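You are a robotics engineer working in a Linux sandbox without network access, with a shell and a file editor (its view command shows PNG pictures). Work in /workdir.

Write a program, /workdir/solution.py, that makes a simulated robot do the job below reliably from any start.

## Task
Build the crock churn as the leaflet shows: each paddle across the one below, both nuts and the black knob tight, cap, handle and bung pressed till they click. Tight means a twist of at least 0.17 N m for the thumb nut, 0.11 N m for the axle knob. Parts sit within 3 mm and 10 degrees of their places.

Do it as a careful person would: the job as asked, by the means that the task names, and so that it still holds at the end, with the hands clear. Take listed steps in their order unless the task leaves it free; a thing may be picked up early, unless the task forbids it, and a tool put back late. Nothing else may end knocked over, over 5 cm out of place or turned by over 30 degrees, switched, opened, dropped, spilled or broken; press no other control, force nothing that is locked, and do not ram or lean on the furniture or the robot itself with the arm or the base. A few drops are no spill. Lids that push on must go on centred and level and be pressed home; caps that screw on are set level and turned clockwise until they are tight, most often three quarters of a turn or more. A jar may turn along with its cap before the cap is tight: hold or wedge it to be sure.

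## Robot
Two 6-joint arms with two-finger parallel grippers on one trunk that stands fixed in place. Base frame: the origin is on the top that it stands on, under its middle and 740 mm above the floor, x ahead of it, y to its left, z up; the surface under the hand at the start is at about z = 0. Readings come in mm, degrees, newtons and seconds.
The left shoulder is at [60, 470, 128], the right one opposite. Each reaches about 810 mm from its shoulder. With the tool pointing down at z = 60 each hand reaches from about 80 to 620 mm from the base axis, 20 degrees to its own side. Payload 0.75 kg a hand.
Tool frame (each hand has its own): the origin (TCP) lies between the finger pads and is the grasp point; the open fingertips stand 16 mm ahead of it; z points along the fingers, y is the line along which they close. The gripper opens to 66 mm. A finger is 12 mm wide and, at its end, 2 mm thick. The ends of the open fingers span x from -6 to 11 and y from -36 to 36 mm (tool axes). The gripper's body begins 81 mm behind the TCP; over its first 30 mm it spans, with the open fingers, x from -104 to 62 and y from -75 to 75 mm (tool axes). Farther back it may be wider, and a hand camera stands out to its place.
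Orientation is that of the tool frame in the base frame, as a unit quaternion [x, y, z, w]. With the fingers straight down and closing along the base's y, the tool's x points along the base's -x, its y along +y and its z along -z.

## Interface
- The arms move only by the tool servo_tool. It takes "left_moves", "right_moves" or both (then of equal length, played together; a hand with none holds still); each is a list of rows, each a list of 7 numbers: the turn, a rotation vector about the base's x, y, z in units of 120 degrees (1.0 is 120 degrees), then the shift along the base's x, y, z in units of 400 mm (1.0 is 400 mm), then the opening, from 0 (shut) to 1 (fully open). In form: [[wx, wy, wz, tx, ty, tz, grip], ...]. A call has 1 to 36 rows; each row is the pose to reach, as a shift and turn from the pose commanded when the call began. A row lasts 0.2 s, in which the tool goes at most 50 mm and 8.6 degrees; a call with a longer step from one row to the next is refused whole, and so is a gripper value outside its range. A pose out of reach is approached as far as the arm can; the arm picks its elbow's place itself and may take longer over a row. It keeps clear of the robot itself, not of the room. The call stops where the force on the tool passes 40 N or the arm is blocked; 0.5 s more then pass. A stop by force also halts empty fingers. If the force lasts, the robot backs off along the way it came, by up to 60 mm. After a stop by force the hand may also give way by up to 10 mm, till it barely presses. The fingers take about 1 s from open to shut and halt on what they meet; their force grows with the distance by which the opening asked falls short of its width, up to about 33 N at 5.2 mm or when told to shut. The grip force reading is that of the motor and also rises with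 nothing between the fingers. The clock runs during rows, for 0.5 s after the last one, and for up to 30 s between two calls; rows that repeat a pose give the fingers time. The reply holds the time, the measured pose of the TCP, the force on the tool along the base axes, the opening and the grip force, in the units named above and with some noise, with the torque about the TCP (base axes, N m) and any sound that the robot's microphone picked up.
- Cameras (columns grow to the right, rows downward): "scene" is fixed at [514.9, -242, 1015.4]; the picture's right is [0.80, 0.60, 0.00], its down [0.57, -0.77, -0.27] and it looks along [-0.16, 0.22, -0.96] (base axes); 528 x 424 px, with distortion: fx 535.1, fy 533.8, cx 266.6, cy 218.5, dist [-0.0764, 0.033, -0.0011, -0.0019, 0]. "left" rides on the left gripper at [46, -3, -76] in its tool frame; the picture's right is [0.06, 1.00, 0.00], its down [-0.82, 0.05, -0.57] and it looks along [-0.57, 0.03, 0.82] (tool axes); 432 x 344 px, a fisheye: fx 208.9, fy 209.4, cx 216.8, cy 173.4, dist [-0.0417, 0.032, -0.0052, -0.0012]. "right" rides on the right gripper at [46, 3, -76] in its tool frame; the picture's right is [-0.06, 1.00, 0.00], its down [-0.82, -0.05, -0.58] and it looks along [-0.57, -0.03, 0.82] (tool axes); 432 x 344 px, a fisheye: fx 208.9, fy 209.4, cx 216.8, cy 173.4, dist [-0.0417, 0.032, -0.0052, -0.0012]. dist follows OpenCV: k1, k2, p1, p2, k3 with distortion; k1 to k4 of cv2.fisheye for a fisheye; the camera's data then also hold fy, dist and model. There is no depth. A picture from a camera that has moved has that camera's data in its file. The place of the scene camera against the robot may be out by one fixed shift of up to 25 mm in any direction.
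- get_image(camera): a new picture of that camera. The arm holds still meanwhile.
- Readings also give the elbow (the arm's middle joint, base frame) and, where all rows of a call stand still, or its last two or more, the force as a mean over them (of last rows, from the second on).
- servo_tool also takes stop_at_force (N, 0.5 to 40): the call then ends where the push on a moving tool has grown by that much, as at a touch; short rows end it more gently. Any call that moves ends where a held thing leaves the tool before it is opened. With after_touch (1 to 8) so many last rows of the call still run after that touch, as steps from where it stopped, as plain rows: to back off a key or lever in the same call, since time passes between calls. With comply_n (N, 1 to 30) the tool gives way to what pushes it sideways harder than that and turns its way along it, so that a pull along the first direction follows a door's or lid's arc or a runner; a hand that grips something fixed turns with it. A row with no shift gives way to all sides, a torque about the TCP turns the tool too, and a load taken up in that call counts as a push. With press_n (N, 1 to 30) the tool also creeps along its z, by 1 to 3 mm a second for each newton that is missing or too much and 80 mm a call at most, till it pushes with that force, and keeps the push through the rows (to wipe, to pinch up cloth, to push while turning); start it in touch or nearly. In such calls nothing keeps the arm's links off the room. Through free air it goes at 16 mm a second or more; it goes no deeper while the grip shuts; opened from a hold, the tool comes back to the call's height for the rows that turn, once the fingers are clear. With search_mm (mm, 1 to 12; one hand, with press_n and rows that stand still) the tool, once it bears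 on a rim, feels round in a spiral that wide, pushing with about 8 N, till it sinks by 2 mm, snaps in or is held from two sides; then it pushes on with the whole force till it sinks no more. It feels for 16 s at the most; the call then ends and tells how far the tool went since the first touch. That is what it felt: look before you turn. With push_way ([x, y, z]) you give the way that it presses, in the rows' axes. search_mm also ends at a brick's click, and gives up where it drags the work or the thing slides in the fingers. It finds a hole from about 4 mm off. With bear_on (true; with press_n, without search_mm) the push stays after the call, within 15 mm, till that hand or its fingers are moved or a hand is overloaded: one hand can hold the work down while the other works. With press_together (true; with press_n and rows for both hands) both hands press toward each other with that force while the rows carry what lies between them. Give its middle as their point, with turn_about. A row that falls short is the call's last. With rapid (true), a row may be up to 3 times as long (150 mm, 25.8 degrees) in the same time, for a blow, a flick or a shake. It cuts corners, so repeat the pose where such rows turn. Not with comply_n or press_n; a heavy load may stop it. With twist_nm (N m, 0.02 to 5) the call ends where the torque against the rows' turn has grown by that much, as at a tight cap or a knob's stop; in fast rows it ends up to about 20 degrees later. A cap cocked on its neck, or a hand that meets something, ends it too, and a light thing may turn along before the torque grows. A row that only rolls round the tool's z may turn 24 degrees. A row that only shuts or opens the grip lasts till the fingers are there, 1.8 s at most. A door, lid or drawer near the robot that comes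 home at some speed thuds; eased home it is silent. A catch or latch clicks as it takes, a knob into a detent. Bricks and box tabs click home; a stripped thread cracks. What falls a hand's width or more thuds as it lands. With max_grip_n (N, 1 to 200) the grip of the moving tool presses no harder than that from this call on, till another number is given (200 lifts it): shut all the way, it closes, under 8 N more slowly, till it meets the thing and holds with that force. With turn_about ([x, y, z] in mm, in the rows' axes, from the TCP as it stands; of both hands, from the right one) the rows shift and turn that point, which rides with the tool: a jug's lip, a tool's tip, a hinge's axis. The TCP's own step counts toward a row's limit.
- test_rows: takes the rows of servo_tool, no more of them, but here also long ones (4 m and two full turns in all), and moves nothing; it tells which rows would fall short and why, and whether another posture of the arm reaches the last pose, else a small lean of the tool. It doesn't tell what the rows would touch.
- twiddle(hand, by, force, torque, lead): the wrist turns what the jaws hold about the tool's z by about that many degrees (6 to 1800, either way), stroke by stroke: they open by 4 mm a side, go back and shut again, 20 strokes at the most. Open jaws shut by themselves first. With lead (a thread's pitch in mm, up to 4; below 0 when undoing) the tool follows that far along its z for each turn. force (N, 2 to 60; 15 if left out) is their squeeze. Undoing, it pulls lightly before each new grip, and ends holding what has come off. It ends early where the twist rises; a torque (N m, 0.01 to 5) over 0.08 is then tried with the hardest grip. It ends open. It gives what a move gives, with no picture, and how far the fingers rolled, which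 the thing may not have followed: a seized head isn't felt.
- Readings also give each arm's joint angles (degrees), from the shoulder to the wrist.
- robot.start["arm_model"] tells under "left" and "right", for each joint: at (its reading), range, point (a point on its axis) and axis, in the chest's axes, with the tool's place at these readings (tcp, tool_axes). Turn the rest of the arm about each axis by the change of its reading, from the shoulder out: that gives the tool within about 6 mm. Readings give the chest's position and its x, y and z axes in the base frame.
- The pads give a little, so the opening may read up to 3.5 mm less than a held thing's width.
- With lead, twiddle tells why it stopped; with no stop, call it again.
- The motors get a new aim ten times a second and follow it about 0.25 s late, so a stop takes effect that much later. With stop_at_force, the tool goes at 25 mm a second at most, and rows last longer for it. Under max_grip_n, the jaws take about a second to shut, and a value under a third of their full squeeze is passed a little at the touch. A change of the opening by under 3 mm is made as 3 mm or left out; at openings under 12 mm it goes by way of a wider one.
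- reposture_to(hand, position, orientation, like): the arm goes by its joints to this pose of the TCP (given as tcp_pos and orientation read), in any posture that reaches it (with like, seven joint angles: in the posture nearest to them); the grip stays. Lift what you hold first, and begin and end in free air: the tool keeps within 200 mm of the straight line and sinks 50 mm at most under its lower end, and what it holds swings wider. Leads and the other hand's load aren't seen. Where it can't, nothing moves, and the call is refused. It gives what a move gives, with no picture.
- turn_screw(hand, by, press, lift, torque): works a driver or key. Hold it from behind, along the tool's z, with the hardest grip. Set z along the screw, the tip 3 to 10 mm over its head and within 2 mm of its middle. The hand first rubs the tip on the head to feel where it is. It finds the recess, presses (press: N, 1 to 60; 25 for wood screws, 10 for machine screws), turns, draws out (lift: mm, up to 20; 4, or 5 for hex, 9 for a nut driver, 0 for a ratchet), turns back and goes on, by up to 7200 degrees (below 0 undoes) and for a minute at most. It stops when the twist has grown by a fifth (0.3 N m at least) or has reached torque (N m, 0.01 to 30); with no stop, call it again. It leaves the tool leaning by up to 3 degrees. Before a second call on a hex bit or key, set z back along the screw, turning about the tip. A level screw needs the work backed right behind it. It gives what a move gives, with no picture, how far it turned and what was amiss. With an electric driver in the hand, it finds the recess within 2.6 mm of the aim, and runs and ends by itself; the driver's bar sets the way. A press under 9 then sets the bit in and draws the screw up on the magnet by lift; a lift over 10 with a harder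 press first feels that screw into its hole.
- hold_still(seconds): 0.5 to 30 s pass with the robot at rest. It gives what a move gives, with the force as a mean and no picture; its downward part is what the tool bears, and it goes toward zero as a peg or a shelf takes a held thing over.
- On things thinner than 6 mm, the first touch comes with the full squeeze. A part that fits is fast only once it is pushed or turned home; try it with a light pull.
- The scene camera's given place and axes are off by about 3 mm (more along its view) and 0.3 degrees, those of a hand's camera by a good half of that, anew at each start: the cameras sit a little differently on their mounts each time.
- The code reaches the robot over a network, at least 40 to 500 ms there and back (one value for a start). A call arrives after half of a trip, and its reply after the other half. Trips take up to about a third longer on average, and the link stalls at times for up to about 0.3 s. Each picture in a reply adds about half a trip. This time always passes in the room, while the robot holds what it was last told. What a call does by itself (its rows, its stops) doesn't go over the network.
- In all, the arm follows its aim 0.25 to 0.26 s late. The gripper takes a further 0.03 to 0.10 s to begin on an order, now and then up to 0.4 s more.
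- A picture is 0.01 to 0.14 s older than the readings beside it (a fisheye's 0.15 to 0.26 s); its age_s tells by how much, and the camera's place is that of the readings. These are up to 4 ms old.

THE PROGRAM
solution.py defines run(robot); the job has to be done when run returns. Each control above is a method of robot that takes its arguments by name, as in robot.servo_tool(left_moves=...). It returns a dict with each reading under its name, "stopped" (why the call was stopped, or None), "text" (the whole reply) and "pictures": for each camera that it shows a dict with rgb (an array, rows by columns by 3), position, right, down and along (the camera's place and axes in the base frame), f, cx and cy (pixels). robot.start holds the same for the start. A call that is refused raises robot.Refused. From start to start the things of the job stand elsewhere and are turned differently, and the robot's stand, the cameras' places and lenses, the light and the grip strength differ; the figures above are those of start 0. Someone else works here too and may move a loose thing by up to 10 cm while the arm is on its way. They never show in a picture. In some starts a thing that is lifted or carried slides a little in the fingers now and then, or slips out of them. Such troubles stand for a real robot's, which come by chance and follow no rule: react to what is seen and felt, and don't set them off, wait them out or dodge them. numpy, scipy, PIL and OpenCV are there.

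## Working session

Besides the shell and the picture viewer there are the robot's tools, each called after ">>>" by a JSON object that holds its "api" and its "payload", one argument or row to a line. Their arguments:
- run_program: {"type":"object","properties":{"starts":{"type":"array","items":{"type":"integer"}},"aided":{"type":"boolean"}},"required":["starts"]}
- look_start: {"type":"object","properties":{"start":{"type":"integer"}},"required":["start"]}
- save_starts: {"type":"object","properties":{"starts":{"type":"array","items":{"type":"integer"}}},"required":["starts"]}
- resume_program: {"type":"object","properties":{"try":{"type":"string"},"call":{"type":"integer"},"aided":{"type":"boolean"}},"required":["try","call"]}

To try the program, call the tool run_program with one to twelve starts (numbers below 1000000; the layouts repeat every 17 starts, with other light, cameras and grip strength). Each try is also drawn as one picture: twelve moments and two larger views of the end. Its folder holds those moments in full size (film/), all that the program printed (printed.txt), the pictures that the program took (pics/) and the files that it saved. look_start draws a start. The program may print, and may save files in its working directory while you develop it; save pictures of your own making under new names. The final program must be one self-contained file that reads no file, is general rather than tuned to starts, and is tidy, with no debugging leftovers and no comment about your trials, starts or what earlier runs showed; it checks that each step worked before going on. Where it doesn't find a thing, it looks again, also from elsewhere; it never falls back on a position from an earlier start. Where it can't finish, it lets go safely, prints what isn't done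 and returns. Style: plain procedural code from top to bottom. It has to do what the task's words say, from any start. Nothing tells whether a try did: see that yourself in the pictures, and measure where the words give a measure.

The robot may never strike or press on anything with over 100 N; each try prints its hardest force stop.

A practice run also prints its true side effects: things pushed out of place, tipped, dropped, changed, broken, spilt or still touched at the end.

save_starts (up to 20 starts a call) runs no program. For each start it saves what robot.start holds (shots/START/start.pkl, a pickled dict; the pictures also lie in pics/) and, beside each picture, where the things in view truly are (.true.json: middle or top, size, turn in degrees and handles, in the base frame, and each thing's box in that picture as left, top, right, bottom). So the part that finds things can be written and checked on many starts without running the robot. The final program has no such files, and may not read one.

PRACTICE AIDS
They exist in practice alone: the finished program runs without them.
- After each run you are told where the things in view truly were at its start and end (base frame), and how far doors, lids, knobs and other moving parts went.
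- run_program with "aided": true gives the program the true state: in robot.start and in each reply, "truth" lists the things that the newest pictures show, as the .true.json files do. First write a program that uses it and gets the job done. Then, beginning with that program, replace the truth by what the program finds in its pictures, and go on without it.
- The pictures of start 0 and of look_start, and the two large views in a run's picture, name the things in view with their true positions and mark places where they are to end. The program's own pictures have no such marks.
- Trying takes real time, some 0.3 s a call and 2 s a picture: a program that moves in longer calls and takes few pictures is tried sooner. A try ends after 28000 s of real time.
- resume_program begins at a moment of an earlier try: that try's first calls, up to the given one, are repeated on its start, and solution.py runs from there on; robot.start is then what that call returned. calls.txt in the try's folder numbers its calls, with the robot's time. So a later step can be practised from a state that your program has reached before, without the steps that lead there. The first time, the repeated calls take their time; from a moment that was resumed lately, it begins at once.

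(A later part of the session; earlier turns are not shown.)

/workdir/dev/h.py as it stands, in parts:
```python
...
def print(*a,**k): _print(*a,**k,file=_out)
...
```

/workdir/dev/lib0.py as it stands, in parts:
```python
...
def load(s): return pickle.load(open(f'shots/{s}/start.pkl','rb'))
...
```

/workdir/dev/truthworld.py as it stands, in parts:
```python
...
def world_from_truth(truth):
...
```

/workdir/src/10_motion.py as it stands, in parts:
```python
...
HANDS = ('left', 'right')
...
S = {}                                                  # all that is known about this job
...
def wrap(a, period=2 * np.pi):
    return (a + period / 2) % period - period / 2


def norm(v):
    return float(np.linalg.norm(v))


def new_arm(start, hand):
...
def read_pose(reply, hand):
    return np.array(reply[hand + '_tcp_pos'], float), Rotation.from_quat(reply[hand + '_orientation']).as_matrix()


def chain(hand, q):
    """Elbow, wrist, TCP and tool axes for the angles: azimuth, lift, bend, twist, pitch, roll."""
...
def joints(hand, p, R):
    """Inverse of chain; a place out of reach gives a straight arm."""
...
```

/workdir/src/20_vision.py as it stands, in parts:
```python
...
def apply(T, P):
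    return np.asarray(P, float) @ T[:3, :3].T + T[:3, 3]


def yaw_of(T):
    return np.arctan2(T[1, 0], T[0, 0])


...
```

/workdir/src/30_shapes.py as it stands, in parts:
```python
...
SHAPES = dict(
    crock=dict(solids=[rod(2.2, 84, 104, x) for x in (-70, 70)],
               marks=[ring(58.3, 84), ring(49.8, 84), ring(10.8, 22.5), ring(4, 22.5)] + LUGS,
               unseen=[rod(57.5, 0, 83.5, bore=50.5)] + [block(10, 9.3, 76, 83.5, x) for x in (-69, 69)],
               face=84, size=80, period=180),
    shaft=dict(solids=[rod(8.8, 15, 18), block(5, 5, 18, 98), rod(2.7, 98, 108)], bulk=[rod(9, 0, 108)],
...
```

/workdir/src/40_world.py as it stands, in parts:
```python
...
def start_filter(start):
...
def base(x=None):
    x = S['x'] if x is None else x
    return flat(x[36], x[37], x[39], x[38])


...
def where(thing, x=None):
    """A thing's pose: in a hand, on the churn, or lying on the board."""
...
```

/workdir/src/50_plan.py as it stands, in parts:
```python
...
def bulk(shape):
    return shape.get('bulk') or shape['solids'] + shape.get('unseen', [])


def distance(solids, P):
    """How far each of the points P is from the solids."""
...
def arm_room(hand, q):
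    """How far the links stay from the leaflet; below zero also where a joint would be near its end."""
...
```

```bash
cd /workdir && paste <(cut -c1-100 runs/019_start0/trace.txt | sed 's/  */ /g') <(cut -c43-100 runs/019_start1/trace.txt| sed 's/  */ /g')
```

```text
 5.9 #4 travel right miss [ 1. -0.5 -3.9]	]
 8.1 #5 travel left miss [ -2.4 1.5 -13. ]	12.4]
[-62.53 49.1 54.36 0.05 86.46 -40.16]	]
hold aim [0. 0. 0. 0. 0.] A [ 0. -0.1 0. 0. -0.1] p [ 0.2 -0.2 0. ]	. 0. 0.] p [0. 0.1 0.1]
hold aim [0. 0. 0. 0. 0.] A [ 0. -0.1 0. 0. -0.1] p [ 0.2 -0.2 -0.1]	. 0. 0.] p [0. 0.2 0.1]
still aim [0. 0. 0. 0. 0.] A [ 0. -0.1 -0.1 0. -0.1] p [ 0.2 -0.3 -0.1]	. -0.1 0. 0. ] p [-0.1 0. 0. ]
still aim [0. 0. 0. 0. 0.] A [ 0. -0.1 -0.1 0. -0.1] p [ 0.3 -0.3 -0.1]	. -0.1 0. 0.1] p [-0.1 0.1 0.1]
still aim [0. 0. 0. 0. 0.] A [ 0. -0.1 -0.1 0. -0.1] p [ 0.3 -0.3 -0.2]	. -0.1 0. 0.1] p [-0.2 0.2 0.2]
pitch+.1 aim [0. 0. 0. 0. 0.1] A [ 0. -0.1 -0.1 0. -0.1] p [ 0.3 -0.4 -0.2]	. 0. -0.1 0. 0.1] p [-0.2 0.2 0.3]
pitch+.1 aim [0. 0. 0. 0. 0.2] A [ 0. -0.1 -0.1 0. -0.1] p [ 0.2 -0.4 -0.2]	. 0. -0.1 0. 0.1] p [-0.2 0.3 0.3]
pitch+.1 aim [0. 0. 0. 0. 0.3] A [ 0. -0.1 -0.1 0. 0.3] p [-0.5 1.2 -0.1]	. 0. -0.2 0.1 0.6] p [-1.3 -0.5 1. ]
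pitch+.1 aim [0. 0. 0. 0. 0.4] A [ 0. -0.1 -0.1 0. 0.3] p [-0.4 1. -0.1]	. 0. -0.3 0.1 0.6] p [-1.3 -0.4 1.1]
pitch+.1 aim [0. 0. 0. 0. 0.5] A [ 0. -0.1 -0.1 0. 0.3] p [-0.4 1. -0.1]	. 0. -0.3 0.1 0.6] p [-1.2 -0.3 1.1]
pitch+.1 aim [0. 0. 0. 0. 0.6] A [ 0. -0.1 -0.1 0. 0.3] p [-0.4 1. -0.2]	. 0. -0.3 0.1 0.6] p [-1.3 -0.3 1.1]
pitch+.1 aim [0. 0. 0. 0. 0.7] A [ 0. -0.1 -0.1 0. 0.7] p [-1.3 2.1 0. ]	. 0. -0.3 0.1 0.6] p [-1.3 -0.2 1. ]
pitch+.1 aim [0. 0. 0. 0. 0.8] A [ 0. -0.1 -0.1 0. 0.7] p [-1.2 2.1 0. ]	. 0. -0.3 0.2 0.8] p [-2.1 -0.6 1.1]
pitch-.1 aim [0. 0. 0. 0. 0.7] A [ 0. -0.1 -0.1 0.1 0.7] p [-1.2 2.1 0. ]	. 0. -0.3 0.2 0.8] p [-2.2 -0.6 1. ]
pitch-.1 aim [0. 0. 0. 0. 0.6] A [ 0. -0.1 -0.1 0.1 0.8] p [-1.3 2.3 0.1]	. 0. -0.3 0.2 0.9] p [-2.3 -0.8 1.1]
pitch-.1 aim [0. 0. 0. 0. 0.5] A [ 0. -0.1 -0.1 0.1 0.8] p [-1.3 2.2 0.1]	. 0. -0.3 0.2 0.8] p [-2.2 -0.8 1.1]
pitch-.1 aim [0. 0. 0. 0. 0.4] A [ 0. -0.1 -0.1 0. 0.1] p [-0.1 -0.1 0. ]	. 0. -0.3 0.2 0.8] p [-2.2 -0.7 1.1]
pitch-.1 aim [0. 0. 0. 0. 0.3] A [ 0. -0.1 -0.1 0. 0.1] p [-0.2 0.1 -0.1]	. 0. -0.3 0.2 0.8] p [-2.2 -0.7 1.2]
pitch-.1 aim [0. 0. 0. 0. 0.2] A [ 0. -0.1 -0.1 0. 0.1] p [-0.2 0.1 -0.1]	. 0. -0.3 0.2 0.2] p [-1. 1. 1.2]
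pitch-.1 aim [0. 0. 0. 0. 0.1] A [ 0. -0.1 -0.1 0. 0.1] p [-0.1 0.2 -0.1]	. 0. -0.3 0.2 0.2] p [-1. 1. 1.2]
pitch-.1 aim [0. 0. 0. 0. 0.] A [ 0. -0.1 -0.1 0. 0.2] p [-0.1 0.2 -0.2]	. -0.3 0.2 0.2] p [-1. 1. 1.2]
p.6slow aim [0. 0. 0. 0. 0.6] A [ 0. -0.1 -0.1 0. 0.5] p [-0.6 1.5 -0.2]	. 0. -0.2 0. 0.5] p [-0.7 -0.6 0.6]
 hold aim [0. 0. 0. 0. 0.6] A [ 0. -0.1 -0.1 0. 0.5] p [-0.6 1.6 -0.2]	. 0. -0.2 0. 0.5] p [-0.7 -0.5 0.6]
p.6slow aim [0. 0. 0. 0. 0.] A [ 0. -0.1 -0.2 0.1 0.3] p [0.5 0.5 0.4]	. -0.2 0. 0.4] p [-0.5 -0.2 0.6]
 hold aim [0. 0. 0. 0. 0.] A [ 0. -0.1 -0.2 0.1 0.3] p [0.6 0.5 0.4]	. -0.2 0. 0.4] p [-0.5 -0.2 0.6]
p.6slow aim [0. 0. 0. 0. 0.6] A [ 0. -0.1 -0.2 -0.1 0.4] p [-0.4 0.8 0.1]	. 0. -0.1 0.1 0.5] p [-1.7 -0.8 -0.2]
 hold aim [0. 0. 0. 0. 0.6] A [ 0. -0.1 -0.2 -0.1 0.4] p [-0.4 0.9 -0.1]	. 0. -0.1 0.1 0.5] p [-1.6 -0.8 -0.2]
p.6slow aim [0. 0. 0. 0. 0.] A [ 0. -0.1 -0.4 0. 0.5] p [0.1 0.6 0.9]	. 0. 0.1 -0.1] p [-0.8 0.5 -0.7]
 hold aim [0. 0. 0. 0. 0.] A [ 0. -0.2 -0.4 0. 0.5] p [0.2 0.5 1. ]	. 0. 0.1 -0.1] p [-0.8 0.5 -0.6]
p.6step aim [0. 0. 0. 0. 0.6] A [ 0. -0.2 -0.1 0. 0.2] p [ 0. 0.6 -0.5]	 0. 0.1 0.2 0.3] p [-1.8 -0.4 -0.7]
 hold aim [0. 0. 0. 0. 0.6] A [ 0. -0.2 -0.1 0. 0.3] p [-0.1 0.9 -0.6]	 0. 0.1 0.3 0.3] p [-1.9 -0.5 -0.7]
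p.6step aim [0. 0. 0. 0. 0.] A [ 0. -0.2 -0.1 0. 0. ] p [ 0.3 0.1 -0.7]	 0.1 0.3 0. ] p [-1.1 0.3 -0.7]
 hold aim [0. 0. 0. 0. 0.] A [ 0. -0.2 -0.1 0. -0.1] p [ 0.5 -0.3 -0.7]	 0.1 0.3 0. ] p [-1. 0.4 -0.6]
p.6step aim [0. 0. 0. 0. 0.6] A [ 0. -0.2 -0.1 0. 0.2] p [ 0. 0.6 -0.6]	 0. 0. 0.3 0.5] p [-2.4 -0.9 -0.6]
 hold aim [0. 0. 0. 0. 0.6] A [ 0. -0.2 -0.1 0. 0.2] p [ 0. 0.7 -0.7]	 0. 0. 0.4 0.5] p [-2.4 -0.9 -0.6]
p.6step aim [0. 0. 0. 0. 0.] A [ 0. -0.2 -0.1 0.1 -0.2] p [ 1. -0.4 -0.9]	 0. 0.4 0.4] p [-2. -0.4 -0.5]
 hold aim [0. 0. 0. 0. 0.] A [ 0. -0.2 -0.1 0.2 -0.3] p [ 1.2 -0.7 -1. ]	 0. 0.4 0.4] p [-1.9 -0.2 -0.4]
p.6step+5 aim [0. 0. 0. 0. 0.6] A [ 0. -0.2 0. 0.1 0.4] p [-0.2 1.7 -1.4]	. 0. -0.1 0.1 0.6] p [-1.7 -1.5 0. ]
p.6step+5 aim [0. 0. 0. 0. 0.] A [ 0. -0.2 0.1 0. -0.2] p [ 0.1 -0.2 -1.8]	. -0.1 0.1 0.4] p [-1. -0.4 0.2]
p.6step+5 aim [0. 0. 0. 0. 0.6] A [ 0. -0.2 0.1 0. 0.2] p [-0.5 1.4 -1.8]	. 0. -0.2 0.2 0.8] p [-2. -1.3 0.5]
p.6step+5 aim [0. 0. 0. 0. 0.] A [ 0. -0.2 0.1 0.1 -0.1] p [ 0.5 0.6 -1.6]	. -0.2 0.2 0.5] p [-1.4 -0.2 0.4]
tw.6step aim [0. 0. 0. 0.6 0. ] A [ 0. -0.2 0.1 0.1 -0.2] p [ 0.5 0.6 -1.6]	. 0. -0.2 0.6 0.5] p [-2.5 0.7 0.5]
tw.6step aim [0. 0. 0. 0. 0.] A [ 0. -0.1 0.1 0.2 -0.2] p [ 0.5 0.6 -1.7]	. -0.2 0.2 0.1] p [-0.6 0.9 0.5]
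tw.6step aim [0. 0. 0. 0.6 0. ] A [ 0. -0.1 0.2 0.2 -0.2] p [ 0.5 0.6 -1.7]	. 0. -0.2 0.6 -0.2] p [-1. 2.7 0.5]
tw.6step aim [0. 0. 0. 0. 0.] A [ 0. -0.1 0.1 0.2 -0.2] p [ 0.6 0.6 -1.6]	. 0.1 0.3 -0.5] p [-0.4 1.6 -1. ]
up fast aim [0. 2.5 0. 0. 0. ] A [ 0. 1.3 -0.1 0.2 0.3] p [ 0.3 1.2 11.8]	. 1.4 -0.1 0.2 0.1] p [-1. 0.1 11.6]
up fast aim [0. 0. 0. 0. 0.] A [ 0. 0.3 -0.1 0. -0.1] p [ 0.5 -0.5 3.6]	.7 -0.1 0.2 -0.2] p [-0.6 1.1 5.7]
up fast aim [0. 2.5 0. 0. 0. ] A [ 0. 1.3 0. -0.1 -0.2] p [ 0. -0.4 12. ]	. 1.8 -0.1 0.1 -0.1] p [-0.4 0.8 15. ]
up fast aim [0. 0. 0. 0. 0.] A [ 0. 0.6 0.2 0. -0.4] p [ 0.3 -0.4 4.6]	.4 -0.1 0.1 0.1] p [-0.7 0.4 3.5]
up fast aim [0. 2.5 0. 0. 0. ] A [ 0. 1.1 0.2 0.1 -0.2] p [0.4 0.4 9.2]	. 1.6 -0.2 0.2 0.2] p [-0.9 0.3 13.7]
up fast aim [0. 0. 0. 0. 0.] A [ 0. 0.3 0.1 0. -0.1] p [0. 0.6 2.4]	.9 -0.1 0.2 -0.1] p [-0.6 0.8 7.4]
up slow aim [0. 2.5 0. 0. 0. ] A [ 0. 1.3 -0.3 -0.1 0.2] p [ 0. 0.1 12.9]	 1.8 0. 0.1 0. ] p [-0.5 0. 14.4]
up slow aim [0. 0. 0. 0. 0.] A [ 0. 0.7 0. 0.1 -0.3] p [ 1. -0.3 6.3]	.2 -0.1 0.2 0.2] p [-1. 0.3 2.2]
up slow aim [0. 2.5 0. 0. 0. ] A [ 0. 1.7 0.2 0. -0.4] p [ 0. -0.2 13.7]	. 1.4 -0.3 0.1 0.1] p [-0.1 1. 12.9]
up slow aim [0. 0. 0. 0. 0.] A [ 0. 0.4 0.1 0.1 -0.1] p [0.4 0.8 3.4]	.8 -0.2 0.2 -0.3] p [-0.3 1.8 7.3]
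up slow aim [0. 2.5 0. 0. 0. ] A [ 0. 1. -0.3 -0.1 0.4] p [-0.2 0.5 10.5]	. 1.4 -0.3 0.2 0.2] p [-0.9 0.3 13.1]
up slow aim [0. 0. 0. 0. 0.] A [ 0. 0.5 0. 0. -0.1] p [0.3 0.2 4.4]	.8 0.2 0.1 -0.4] p [-0.3 0.9 5.1]
bend-.15 aim [ 0. 0. -0.15 0. 0. ] A [0. 0.3 0. 0. 0.1] p [0.2 0.5 2.6]	. ] A [ 0. 0.7 0.2 0.1 -0.3] p [-0.5 0.4 4.4]
bend-.15 aim [ 0. 0. -0.3 0. 0. ] A [ 0. 0.1 -0.2 0. 0.2] p [0.2 0.5 2.3]	A [ 0. 0.5 0.1 0.1 -0.1] p [-0.8 0.1 3.2]
bend-.15 aim [ 0. 0. -0.45 0. 0. ] A [ 0. 0.1 -0.4 0.1 -0.1] p [ 1.8 -1.2 3. ]	. ] A [ 0. 0.5 0. 0.1 -0.1] p [-0.6 0.3 3.3]
bend-.15 aim [ 0. 0. -0.6 0. 0. ] A [ 0. 0.1 -0.4 0.2 -0.1] p [ 1.7 -0.9 2.9]	A [ 0. 0.5 0. 0.1 -0.1] p [-0.5 0.6 3.5]
bend-.15 aim [ 0. 0. -0.75 0. 0. ] A [ 0. 0.1 -0.4 0.2 0. ] p [ 1.8 -0.9 3. ]	. ] A [ 0. 0.5 -0.4 0.1 0. ] p [0.1 1.7 5.5]
bend-.15 aim [ 0. 0. -0.9 0. 0. ] A [ 0. 0.1 -0.5 0.1 -0.4] p [ 1.9 -2.2 3. ]	A [ 0. 0.5 -0.6 0.1 0.1] p [0.3 2. 6.3]
bend-.15 aim [ 0. 0. -1.05 0. 0. ] A [ 0. 0.1 -0.6 0.1 -0.2] p [ 1.9 -2.4 4. ]	. ] A [ 0. 0.4 -0.8 0.1 0.3] p [0.5 2.4 7.5]
bend-.15 aim [ 0. 0. -1.2 0. 0. ] A [ 0. 0.1 -0.7 0.1 -0.2] p [ 1.9 -2.5 4.1]	A [ 0. 0.4 -1. 0.1 0.4] p [0.8 2.9 8.2]
az+.1 aim [ 0.1 0. -1.2 0. 0. ] A [ 0. 0.1 -0.7 0.1 -0.1] p [ 2. -2.5 4.2]	A [ 0. 0.4 -1.1 0.1 0.4] p [0.9 3.1 8. ]
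az+.1 aim [ 0.2 0. -1.2 0. 0. ] A [ 0. 0.1 -0.7 0.1 -0.1] p [ 2. -2.5 4.3]	A [ 0. 0.4 -1.1 0.1 0.4] p [0.9 3.2 8. ]
az+.1 aim [ 0.3 0. -1.2 0. 0. ] A [ 0.1 0.1 -1.1 0.1 0. ] p [ 3.3 -2.6 6.3]	A [ 0. 0.3 -1.1 0.1 0.4] p [0.9 3.3 8.1]
az+.1 aim [ 0.4 0. -1.2 0. 0. ] A [ 0.2 0. -1.1 0.1 0. ] p [ 3.9 -2.4 6.5]	A [ 0. 0.3 -1.2 0.1 0.4] p [0.9 3.4 8.1]
az+.1 aim [ 0.5 0. -1.2 0. 0. ] A [ 0.2 0. -1.1 0.1 0. ] p [ 4.2 -2.3 6.5]	A [ 0.3 0.3 -1.2 0.1 0.3] p [-0.4 4.8 8.2]
az+.1 aim [ 0.6 0. -1.2 0. 0. ] A [ 0.3 0. -1.2 0.1 0.1] p [ 5.1 -1.7 6.6]	A [ 0.3 0.3 -1.2 0.1 0.1] p [-0.2 5.3 8.2]
az+.1 aim [ 0.7 0. -1.2 0. 0. ] A [ 0.4 0. -1.2 0.1 0.1] p [ 5.7 -1.5 6.7]	A [ 0.4 0.3 -1.2 0.1 0.2] p [-1.2 5.7 8.2]
az+.1 aim [ 0.8 0. -1.2 0. 0. ] A [ 0.5 0. -1.2 0.1 0. ] p [ 6.9 -1. 6.8]	A [ 0.4 0.3 -1.2 0.1 0.1] p [-1.3 5.9 8.2]
```

```bash
cd /workdir && awk '/^----- 10 wheel/,/^----- 11/' runs/017_start2/trace.txt | grep -v "^ *File\|~~\|\^\^" | cut -c1-170 | head -20; cat > /tmp/m2.py <<'E'
exec(open('/workdir/dev/env.py').read()); exec(open('/workdir/dev/truthworld.py').read())
import re
for run in ('017_start2','016_start1','017_start1','017_start0'):
  L=pickle.load(open(f'/workdir/runs/{run}/log.pkl','rb'))
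  st=L[0][2] if L[0][2]['time_s']==0 else pickle.load(open('/workdir/runs/017_start1/log.pkl','rb'))[0][2]
  for h in HANDS: new_arm(st,h)
  start_filter(st); world_from_truth(st['truth']); print(run,(inv(base())@where(S['leaflet']))[:3,3])
  res=[]
  for c,(n,k,o) in enumerate(L):
    if 'left_tcp_pos' in o:
        for h in HANDS:
            if h+'_moves' in k:
                q=joints(h,*read_pose(o,h)); r=arm_room(h,q)
                elbow,wrist=chain(h,q)[:2]; sh,tilt=S[h]['shoulder'],q[1]+.197
                knee=sh+300*np.array([np.cos(tilt)*np.cos(q[0]),np.cos(tilt)*np.sin(q[0]),np.sin(tilt)])
                U=inv(where(S['leaflet'])); d=[distance(bulk(SHAPES['leaflet']),apply(U,P)).min() for P in (np.linspace(sh,knee,61)[20:],np.linspace(elbow,wrist,30))]
                res.append((min(d),c,h,np.round(d,1),np.degrees(q).round(0),o[h+'_wrist_force'],o['stopped']))
  for r in sorted(res,key=lambda r:r[0])[:9]: print('  ',*r[1:])
E
python /tmp/m2.py | cut -c1-200
```

```text
----- 10 wheel
 954.2 #576 travel right miss [21.1 -1.3 10.3]
 954.2 #577 see_lying wheel True 0.77 [269.4 28.2 0.0 | tilt 0.0 0.0 yaw -0.3]
 957.1 #578 come_above dq [-1.74  0.95  0.56  0.11  0.46 -0.08]
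 957.1 #579 see_lying wheel True 0.78 [270.1 26.3 0.0 | tilt 0.0 0.0 yaw 0.1]
 969.0 #584 settle 0.78 askew [ 4.3 -1.5 -0.4]
 971.7 #585 dip 27.6 -> tool [270.4 23.9 49.3 | tilt 6.7 -5.0 yaw 104.7] F [-1.1, -10.4, 3.0] ['the right upper arm leant on something, up to 15 N', 'hardest press of bas
 973.1 #586 set_jaws 0.0 -> 0.0 ['the right upper arm leant on something, up to 15 N', 'hardest press of base, trunk or arm so far: 38 N']
Traceback (most recent call last):
<run_path>.Trouble: the fingers missed the wheel

Traceback (most recent call last):
<run_path>.Trouble: the fingers missed the wheel

017_start2 [-21.61 225.22 -10.  ]
   164 right [15.6 88.7] [ 29.  34.  56. -16.  35.  22.] [-7.1, -3.0, 0.9] None
   165 right [15.7 88.4] [ 29.  34.  56. -15.  36.  21.] [-3.3, -1.9, 2.8] None
   234 right [16.  92.1] [ 57.  35.   6.  -1. 118.   7.] [-4.2, -6.9, -4.3] None
   85 right [17.6 96.1] [ 42.  36.  57. -20.  45.  36.] [4.0, 4.6, 1.1] None
   86 right [17.7 96. ] [ 42.  36.  57. -20.  44.  36.] [-1.9, -1.9, 0.4] None
   160 right [20.  88.8] [ 29.  36.  56. -16.  36.  22.] [0.7, 0.5, 2.0] None
   161 right [20.  88.8] [ 29.  36.  56. -16.  35.  22.] [1.3, 2.0, 0.0] None
   159 right [20.1 88.8] [ 29.  36.  56. -15.  36.  22.] [-3.6, -2.2, 0.8] None
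   163 right [20.1 88.7] [ 29.  36.  56. -16.  35.  22.] [4.2, 2.8, 0.8] None
016_start1 [ -4.95 231.22 -10.  ]
   251 right [35.1 51. ] [85. 34. 45. -2. 75. 30.] [1.5, 8.9, 0.3] None
   252 right [35.2 51. ] [85. 34. 44. -2. 75. 30.] [-0.2, -0.2, 1.1] None
   253 right [35.2 51. ] [85. 34. 44.  3. 70. 27.] [0.7, 2.2, 1.1] None
   254 right [35.4 50.9] [85. 34. 44.  2. 70. 27.] [0.6, 6.2, 0.9] None
   255 right [35.4 51. ] [85. 34. 44.  2. 70. 27.] [0.2, 4.5, 1.0] None
   249 right [35.5 50.8] [85. 34. 44. -2. 75. 29.] [0.9, 3.9, -0.3] None
   247 right [36.4 50.5] [85. 34. 39. -2. 82. 29.] [0.3, 8.9, 2.3] None
   256 right [38.8 51.4] [85. 35. 44.  2. 70. 27.] [-0.4, -10.6, -3.3] None
   257 right [38.9 51.4] [85. 35. 45.  2. 69. 27.] [2.6, 10.6, 0.4] None
017_start1 [ -4.95 231.22 -10.  ]
   81 right [20.  96.6] [ 44.  37.  60. -30.  38.  51.] [-4.1, -3.6, 1.1] None
   80 right [20.1 96.6] [ 44.  37.  61. -30.  38.  51.] [-2.7, -3.1, 1.8] None
   41 right [24.4 95.3] [40. 38. 56. -8. 61. 30.] [-3.4, -3.5, 0.9] None
   40 right [24.6 95.2] [40. 38. 56. -7. 61. 30.] [-9.1, -7.7, -1.6] None
   77 right [25.1 96.2] [ 44.  38.  61. -30.  37.  51.] [-3.9, -4.4, 0.4] None
   79 right [25.3 96.2] [ 44.  38.  61. -30.  38.  51.] [-4.9, -4.4, 1.3] None
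   82 right [27.4 95.9] [ 44.  39.  60. -28.  41.  49.] [8.1, 6.3, -2.6] None
   38 right [29.6 94.7] [40. 39. 56. -8. 62. 30.] [-2.5, -1.5, -0.7] None
   37 right [29.6 94.7] [40. 40. 56. -8. 62. 30.] [-3.8, -3.0, -1.4] None
017_start0 [ 56.22 222.5  -10.  ]
   962 left [19.6 84.9] [-28.  35.  18.  -3. 102.   2.] [-9.0, 4.4, -2.3] None
   972 left [24.7 85.1] [-28.  36.  50.  -2.  70.   1.] [-5.3, 2.7, -0.4] None
   973 left [24.8 85.2] [-29.  36.  50.  -2.  70.   1.] [3.1, -1.9, 0.7] None
   919 left [27.1 83.7] [-27.  37.  53.  -4.  45.   3.] [-5.1, 3.2, 0.2] None
   918 left [27.2 83.8] [-27.  37.  53.  -4.  45.   3.] [-1.3, 1.4, 0.8] None
   974 left [28.7 85.1] [-28.  37.  46.  -3.  76.   1.] [-5.9, 3.4, -2.6] None
   422 left [29.5 91.3] [-38.  39.  58.  -6.  45.   7.] [-3.4, 2.5, 2.4] None
   970 left [29.5 85. ] [-28.  38.  50.  -3.  70.   1.] [1.4, -1.6, -1.0] None
   421 left [29.5 91.3] [-38.  39.  58.  -6.  45.   7.] [-4.6, 3.9, 1.1] None
```

```bash
cd /workdir && cat > /tmp/m2.py <<'E'
exec(open('/workdir/dev/env.py').read()); exec(open('/workdir/dev/truthworld.py').read())
import re,os
for run in sorted(os.listdir('runs')):
  try: L=pickle.load(open(f'/workdir/runs/{run}/log.pkl','rb'))
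  except Exception: continue
  st=pickle.load(open('/workdir/shots/%s/start.pkl'%run.split('start')[1],'rb'))
  tr_=json.load(open(glob.glob('/workdir/shots/%s/pics/*scene.true.json'%run.split('start')[1])[0])) if 0 else None
  s0=L[0][2] if L[0][2].get('truth') and L[0][2]['time_s']==0 else None
  if s0 is None: s0=pickle.load(open('/workdir/runs/017_start1/log.pkl','rb'))[0][2] if run.endswith('start1') else None
  if s0 is None: continue
  for h in HANDS: new_arm(s0,h)
  start_filter(s0); world_from_truth(s0['truth']); prev=None
  for c,(n,k,o) in enumerate(L):
    m=[l for l in o.get('text','').split('\n') if 'leant' in l or 'touch' in l]
    if m and 'left_tcp_pos' in o:
        h='left' if 'left' in m[0] else 'right'
        q=joints(h,*read_pose(o,h))
        elbow,wrist=chain(h,q)[:2]; sh,tilt=S[h]['shoulder'],q[1]+.197
        knee=sh+300*np.array([np.cos(tilt)*np.cos(q[0]),np.cos(tilt)*np.sin(q[0]),np.sin(tilt)])
        U=inv(where(S['leaflet'])); d=[distance(bulk(SHAPES['leaflet']),apply(U,P)).min() for P in (np.linspace(sh,knee,61)[20:],np.linspace(knee,elbow,10),np.linspace(elbow,wrist,30))]
        print(run,c,m,np.round(d,1),np.degrees(q).round(0),'knee',apply(U,knee).round(0),'elbow',apply(U,elbow).round(0),'wrist',apply(U,wrist).round(0))
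E
python /tmp/m2.py | cut -c1-260; ls runs/017_start2/film; grep -i -B1 -A3 "touch\|leant" runs/017_start2/printed.txt | head
```

```text
006_start14 57 ['the right upper arm leant on something, up to 13 N'] [ 4.6 76.2 81.8] [27. 30. 40. -0. 53.  0.] knee [-174.   36.  327.] elbow [-186.   -1.  282.] wrist [-276. -283.  233.]
006_start14 59 ['the right upper arm leant on something, up to 50 N'] [-1.4 77.3 80.7] [27. 28. 34.  0. 59. -0.] knee [-175.   29.  318.] elbow [-186.   -8.  271.] wrist [-276. -292.  241.]
006_start14 61 ['the right upper arm leant on something, up to 43 N'] [-4.3 77.8 80.1] [28. 27. 30. -0. 63.  0.] knee [-175.   25.  313.] elbow [-186.  -10.  266.] wrist [-276. -296.  250.]
007_start0 23 ['the left upper arm leant on something, up to 31 N'] [ 8.3 77.1 84.4] [-62.  32.  17.   0. 115.   0.] knee [ 33.  39. 332.] elbow [ 21.  -0. 288.] wrist [ -62. -278.  367.]
007_start0 25 ['the left upper arm leant on something, up to 7 N'] [ 94.6 121.  110.8] [-57.  58.  67.  -0.  81. -30.] knee [ 72. 144. 408.] elbow [ 61.  89. 386.] wrist [  -2. -200.  337.]
009_start11 20 ['the right upper arm leant on something, up to 4 N'] [ 7.9 75.1 81.3] [27. 31. 43. -0. 40.  0.] knee [-154.   41.  331.] elbow [-169.    3.  287.] wrist [-273. -272.  227.]
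009_start11 21 ['the right upper arm leant on something, up to 7 N'] [ 7.3 75.2 81.3] [27. 31. 43. -0. 40.  0.] knee [-154.   40.  330.] elbow [-169.    2.  286.] wrist [-273. -273.  226.]
009_start11 22 ['the right upper arm leant on something, up to 9 N'] [ 6.4 75.4 81.2] [27. 31. 42. -0. 40.  0.] knee [-155.   39.  329.] elbow [-169.    2.  285.] wrist [-273. -273.  225.]
009_start11 23 ['the right upper arm leant on something, up to 14 N'] [ 5.  75.6 81. ] [27. 31. 42. -0. 40.  0.] knee [-155.   38.  328.] elbow [-169.    1.  283.] wrist [-274. -275.  225.]
009_start11 24 ['the right upper arm leant on something, up to 18 N'] [ 3.6 75.7 80.7] [27. 30. 41. -0. 40. -0.] knee [-156.   37.  326.] elbow [-170.   -1.  281.] wrist [-275. -276.  225.]
009_start11 25 ['the right upper arm leant on something, up to 22 N'] [ 2.7 75.9 80.6] [27. 30. 41. -0. 40. -0.] knee [-156.   36.  325.] elbow [-170.   -1.  280.] wrist [-275. -277.  223.]
009_start11 26 ['the right upper arm leant on something, up to 25 N'] [ 1.7 76.  80.4] [27. 29. 40.  0. 40. -0.] knee [-156.   34.  324.] elbow [-170.   -2.  278.] wrist [-275. -278.  223.]
009_start11 27 ['the right upper arm leant on something, up to 28 N'] [ 0.8 76.2 80.2] [27. 29. 40. -0. 40. -0.] knee [-157.   33.  322.] elbow [-170.   -3.  277.] wrist [-275. -279.  222.]
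009_start11 28 ['the right upper arm leant on something, up to 31 N'] [ 0.1 76.3 80. ] [27. 29. 39. -0. 40. -0.] knee [-157.   32.  321.] elbow [-171.   -4.  275.] wrist [-275. -280.  221.]
009_start11 29 ['the right upper arm leant on something, up to 34 N'] [-1.7 76.8 79.7] [27. 28. 38. -0. 40.  0.] knee [-157.   30.  318.] elbow [-170.   -6.  272.] wrist [-274. -282.  218.]
009_start11 30 ['the right upper arm leant on something, up to 42 N'] [-1.8 76.9 79.9] [28. 28. 38. -0. 40.  0.] knee [-157.   30.  318.] elbow [-170.   -6.  272.] wrist [-273. -283.  219.]
009_start11 31 ['the right upper arm leant on something, up to 28 N'] [67.3 92.8 89.2] [27. 49. 59.  0. 40. -0.] knee [-129.  107.  388.] elbow [-148.   58.  358.] wrist [-254. -217.  306.]
009_start11 51 ['the right upper arm leant on something, up to 6 N'] [-1.1 87.5 94.7] [45. 30. 42. -0. 40. -1.] knee [-88.  23. 327.] elbow [-90. -17. 282.] wrist [-107. -310.  222.]
009_start11 52 ['the right upper arm leant on something, up to 11 N'] [-1.8 87.6 94.6] [45. 30. 42. -0. 40. -0.] knee [-88.  22. 326.] elbow [-90. -18. 281.] wrist [-107. -311.  221.]
009_start11 53 ['the right upper arm leant on something, up to 16 N'] [-2.6 87.8 94.4] [45. 30. 41. -0. 40. -0.] knee [-88.  21. 325.] elbow [-91. -18. 280.] wrist [-107. -312.  220.]
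009_start11 54 ['the right upper arm leant on something, up to 21 N'] [-3.3 88.  94.3] [45. 29. 40. -0. 40. -1.] knee [-88.  20. 324.] elbow [-91. -19. 278.] wrist [-107. -313.  221.]
009_start11 55 ['the right upper arm leant on something, up to 25 N'] [-3.8 88.1 94.2] [45. 29. 40. -0. 40. -0.] knee [-88.  19. 323.] elbow [-90. -20. 278.] wrist [-107. -314.  220.]
009_start11 56 ['the right upper arm leant on something, up to 29 N'] [-4.9 88.3 94. ] [45. 29. 40. -0. 40. -1.] knee [-88.  18. 321.] elbow [-91. -21. 276.] wrist [-107. -315.  220.]
009_start11 57 ['the right upper arm leant on something, up to 34 N'] [-5.6 88.4 93.9] [45. 29. 39. -0. 40. -0.] knee [-88.  17. 320.] elbow [-91. -21. 274.] wrist [-107. -316.  220.]
009_start11 58 ['the right upper arm leant on something, up to 40 N'] [-4.7 88.2 94.1] [45. 29. 38.  0. 40. -1.] knee [-89.  18. 322.] elbow [-91. -20. 276.] wrist [-108. -316.  226.]
009_start11 59 ['the right upper arm leant on something, up to 22 N'] [60.2 91.2 91.2] [45. 48. 59. -2. 40.  1.] knee [-83.  95. 387.] elbow [-86.  43. 356.] wrist [-101. -251.  300.]
009_start14 22 ['the right upper arm leant on something, up to 7 N'] [ 6.3 76.1 82.3] [27. 31. 42. -0. 40.  0.] knee [-172.   38.  329.] elbow [-184.   -0.  284.] wrist [-274. -280.  224.]
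009_start14 23 ['the right upper arm leant on something, up to 9 N'] [ 5.2 76.2 82.1] [27. 30. 42. -0. 40.  0.] knee [-173.   37.  328.] elbow [-185.   -1.  283.] wrist [-274. -281.  223.]
009_start14 24 ['the right upper arm leant on something, up to 14 N'] [ 3.5 76.5 81.9] [27. 30. 41. -0. 40.  0.] knee [-173.   35.  326.] elbow [-185.   -2.  281.] wrist [-274. -283.  223.]
009_start14 25 ['the right upper arm leant on something, up to 17 N'] [ 2.4 76.7 81.7] [27. 30. 41. -0. 40.  0.] knee [-173.   34.  324.] elbow [-185.   -3.  279.] wrist [-274. -284.  222.]
009_start14 26 ['the right upper arm leant on something, up to 20 N'] [ 1.2 76.9 81.5] [27. 29. 40. -0. 40.  0.] knee [-174.   32.  322.] elbow [-185.   -5.  277.] wrist [-274. -285.  220.]
009_start14 27 ['the right upper arm leant on something, up to 23 N'] [ 0.6 77.  81.3] [27. 29. 40. -0. 40.  0.] knee [-174.   31.  321.] elbow [-186.   -5.  275.] wrist [-274. -286.  219.]
009_start14 28 ['the right upper arm leant on something, up to 26 N'] [-0.6 77.3 81.1] [28. 28. 39. -0. 40.  0.] knee [-174.   30.  319.] elbow [-186.   -7.  273.] wrist [-274. -288.  217.]
009_start14 29 ['the right upper arm leant on something, up to 36 N'] [-1.1 77.4 81. ] [28. 28. 39. -0. 40.  1.] knee [-174.   29.  318.] elbow [-185.   -7.  272.] wrist [-274. -288.  215.]
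009_start14 30 ['the right upper arm leant on something, up to 17 N'] [69.1 93.3 89.9] [27. 49. 59. -0. 41.  0.] knee [-150.  108.  388.] elbow [-166.   58.  358.] wrist [-256. -223.  308.]
009_start14 51 ['the right upper arm leant on something, up to 5 N'] [-1.3 85.4 92. ] [45. 30. 41.  0. 40.  0.] knee [-104.   23.  324.] elbow [-104.  -16.  279.] wrist [-103. -309.  218.]
009_start14 52 ['the right upper arm leant on something, up to 9 N'] [-2.  85.6 91.8] [45. 29. 41.  0. 40.  0.] knee [-104.   22.  323.] elbow [-104.  -17.  278.] wrist [-104. -311.  218.]
009_start14 53 ['the right upper arm leant on something, up to 14 N'] [-2.8 85.8 91.7] [45. 29. 40.  0. 40.  0.] knee [-104.   21.  322.] elbow [-104.  -18.  276.] wrist [-104. -312.  219.]
009_start14 54 ['the right upper arm leant on something, up to 21 N'] [-3.5 85.9 91.5] [45. 29. 39.  0. 40.  0.] knee [-104.   20.  320.] elbow [-104.  -18.  275.] wrist [-104. -313.  219.]
009_start14 55 ['the right upper arm leant on something, up to 24 N'] [-4.2 86.1 91.4] [45. 28. 39.  0. 41.  0.] knee [-104.   19.  319.] elbow [-104.  -19.  273.] wrist [-104. -314.  219.]
009_start14 56 ['the right upper arm leant on something, up to 30 N'] [-4.6 86.2 91.2] [45. 28. 38. -0. 40.  1.] knee [-104.   18.  318.] elbow [-104.  -20.  272.] wrist [-103. -315.  218.]
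009_start14 57 ['the right upper arm leant on something, up to 36 N'] [-5.7 86.4 90.9] [45. 28. 38.  0. 40.  0.] knee [-104.   17.  317.] elbow [-104.  -21.  270.] wrist [-104. -316.  218.]
009_start14 58 ['the right upper arm leant on something, up to 40 N'] [-5.1 86.2 91.1] [45. 28. 37.  0. 40.  0.] knee [-104.   18.  318.] elbow [-104.  -20.  271.] wrist [-104. -316.  222.]
009_start14 59 ['the right upper arm leant on something, up to 21 N'] [63.7 91.9 91.6] [45. 48. 59.  0. 40. -0.] knee [-105.   99.  387.] elbow [-105.   47.  357.] wrist [-107. -248.  302.]
017_start2 575 ['the right upper arm leant on something, up to 28 N'] [27.  47.7 48.3] [84. 32. 31. -3. 85. 23.] knee [ 50.  75. 332.] elbow [ 76.  44. 288.] wrist [ 265. -189.  294.]
017_start2 576 ['the right upper arm leant on something, up to 27 N'] [26.3 47.5 48. ] [84. 31. 31. -3. 85. 23.] knee [ 51.  75. 331.] elbow [ 77.  43. 287.] wrist [ 265. -190.  289.]
017_start2 578 ['the right upper arm leant on something, up to 28 N'] [29.4 48.4 49.3] [84. 32. 39. -3. 78. 23.] knee [ 48.  77. 335.] elbow [ 74.  45. 292.] wrist [ 261. -187.  256.]
017_start2 580 ['the right upper arm leant on something, up to 7 N'] [29.6 48.5 49.3] [84. 32. 39. -2. 77. 23.] knee [ 48.  77. 335.] elbow [ 74.  45. 292.] wrist [ 261. -187.  257.]
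017_start2 581 ['the right upper arm leant on something, up to 7 N'] [29.9 48.4 49.3] [84. 33. 39. -2. 77. 23.] knee [ 48.  78. 336.] elbow [ 74.  45. 292.] wrist [ 261. -187.  258.]
017_start2 582 ['the right upper arm leant on something, up to 7 N'] [29.5 48.4 49.3] [84. 32. 39.  2. 76. 20.] knee [ 48.  77. 335.] elbow [ 74.  45. 292.] wrist [ 261. -187.  259.]
017_start2 583 ['the right upper arm leant on something, up to 7 N'] [29.4 48.5 49.4] [84. 32. 39.  3. 77. 20.] knee [ 48.  77. 335.] elbow [ 74.  45. 292.] wrist [ 261. -188.  259.]
017_start2 584 ['the right upper arm leant on something, up to 7 N'] [29.4 48.4 49.3] [84. 32. 39.  2. 76. 20.] knee [ 48.  77. 335.] elbow [ 74.  45. 292.] wrist [ 261. -188.  259.]
017_start2 585 ['the right upper arm leant on something, up to 15 N'] [27.7 48.5 49.2] [84. 32. 39.  2. 77. 20.] knee [ 49.  76. 333.] elbow [ 75.  44. 290.] wrist [ 261. -189.  255.]
017_start2 586 ['the right upper arm leant on something, up to 15 N'] [28.2 48.4 49.2] [84. 32. 39.  2. 77. 20.] knee [ 49.  76. 334.] elbow [ 74.  44. 290.] wrist [ 261. -188.  255.]
00_0s.png
01_39s.png
02_78s.png
03_117s.png
04_174s.png
05_243s.png
06_305s.png
07_423s.png
08_583s.png
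09_717s.png
10_840s.png
11_973s.png
```

```bash
cd /workdir && cat > /tmp/m2.py <<'E'
exec(open('/workdir/dev/env.py').read()); exec(open('/workdir/dev/truthworld.py').read())
cases=[('009_start11',20,'right',1),('009_start11',51,'right',1),('009_start14',22,'right',1),('009_start14',51,'right',1),('007_start0',23,'left',1),('017_start2',581,'right',1),
('017_start2',164,'right',0),('017_start2',234,'right',0),('017_start2',85,'right',0),('017_start0',962,'left',0),('016_start1',251,'right',0),('009_start11',19,'right',0),('009_start11',50,'right',0)]
for run,c,h,hit in cases:
  L=pickle.load(open(f'/workdir/runs/{run}/log.pkl','rb'))
  s0=L[0][2] if L[0][2]['time_s']==0 else pickle.load(open('/workdir/runs/017_start1/log.pkl','rb'))[0][2]
  for hh in HANDS: new_arm(s0,hh)
  start_filter(s0); world_from_truth(s0['truth'])
  while 'left_tcp_pos' not in L[c][2]: c-=1
  q=joints(h,*read_pose(L[c][2],h))
  sh,tilt=S[h]['shoulder'],q[1]+.197
  knee=sh+300*np.array([np.cos(tilt)*np.cos(q[0]),np.cos(tilt)*np.sin(q[0]),np.sin(tilt)]); side=np.array([-np.sin(q[0]),np.cos(q[0]),0])
  U=inv(where(S['leaflet'])); P=np.linspace(sh,knee,121)[20:]
  d=[min(distance(bulk(SHAPES['leaflet']),apply(U,P+s*w*side)).min() for s in (-1,1)) for w in (0,20,30,40,50,60)]
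  Q=apply(U,P); k=np.abs(Q[:,1]-90).argmin()
  print(run,c,hit,np.round(d,1),'cross',Q[k].round(0),'along',round(norm(P[k]-sh)),'oblique %.0f'%(np.degrees(wrap(q[0]-yaw_of(where(S['leaflet']))+np.pi/2))))
print([t for t in s0['truth'] if 'leaf' in t['name']])
E
python /tmp/m2.py | cut -c1-460
```

```text
009_start11 20 1 [ 7.9  2.9  0.5 -1.4 -3.2 -5. ] cross [-135.   90.  282.] along 227 oblique -21
009_start11 51 1 [-1.1 -2.1 -2.6 -2.8 -2.8 -2.8] cross [-84.  90. 267.] along 210 oblique -3
009_start14 22 1 [ 6.3  2.1  0.3 -1.4 -3.  -4.2] cross [-156.   89.  280.] along 228 oblique -18
009_start14 51 1 [-1.3 -1.4 -1.4 -1.4 -1.4 -1.5] cross [-104.   90.  267.] along 212 oblique 0
007_start0 23 1 [ 8.3  4.3  2.5  0.9 -0.8 -2.5] cross [ 48.  90. 283.] along 228 oblique -17
017_start2 581 1 [29.9 20.1 15.3 10.4  5.5  1.1] cross [ 38.  90. 320.] along 278 oblique 39
017_start2 164 0 [15.6 11.6  9.6  7.7  5.8  3.7] cross [-132.   90.  295.] along 233 oblique -16
017_start2 234 0 [16.  13.  11.5 10.1  8.5  7.1] cross [-55.  91. 294.] along 230 oblique 12
017_start2 85 0 [17.4 16.6 16.3 15.9 15.4 15. ] cross [-96.  91. 297.] along 230 oblique -3
017_start0 962 0 [19.6 15.4 13.3 11.2  9.1  6.9] cross [143.  90. 301.] along 240 oblique 17
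016_start1 251 0 [35.  25.1 20.1 15.1 10.2  5.2] cross [ 30.  90. 331.] along 285 oblique 39
009_start11 19 0 [ 8.9  3.8  1.3 -0.8 -2.6 -4.3] cross [-135.   89.  285.] along 230 oblique -21
009_start11 50 0 [ 0.  -1.1 -1.7 -1.7 -1.7 -1.7] cross [-84.  89. 270.] along 212 oblique -3
[{'name': 'crock churn leaflet', 'centre': [169.0, -236.0, 133.0], 'size': [420.0, 193.0, 265.0], 'yaw': 138.0, 'tilt': 0, 'foot_top_z': [0.0, 265.0]}]
```

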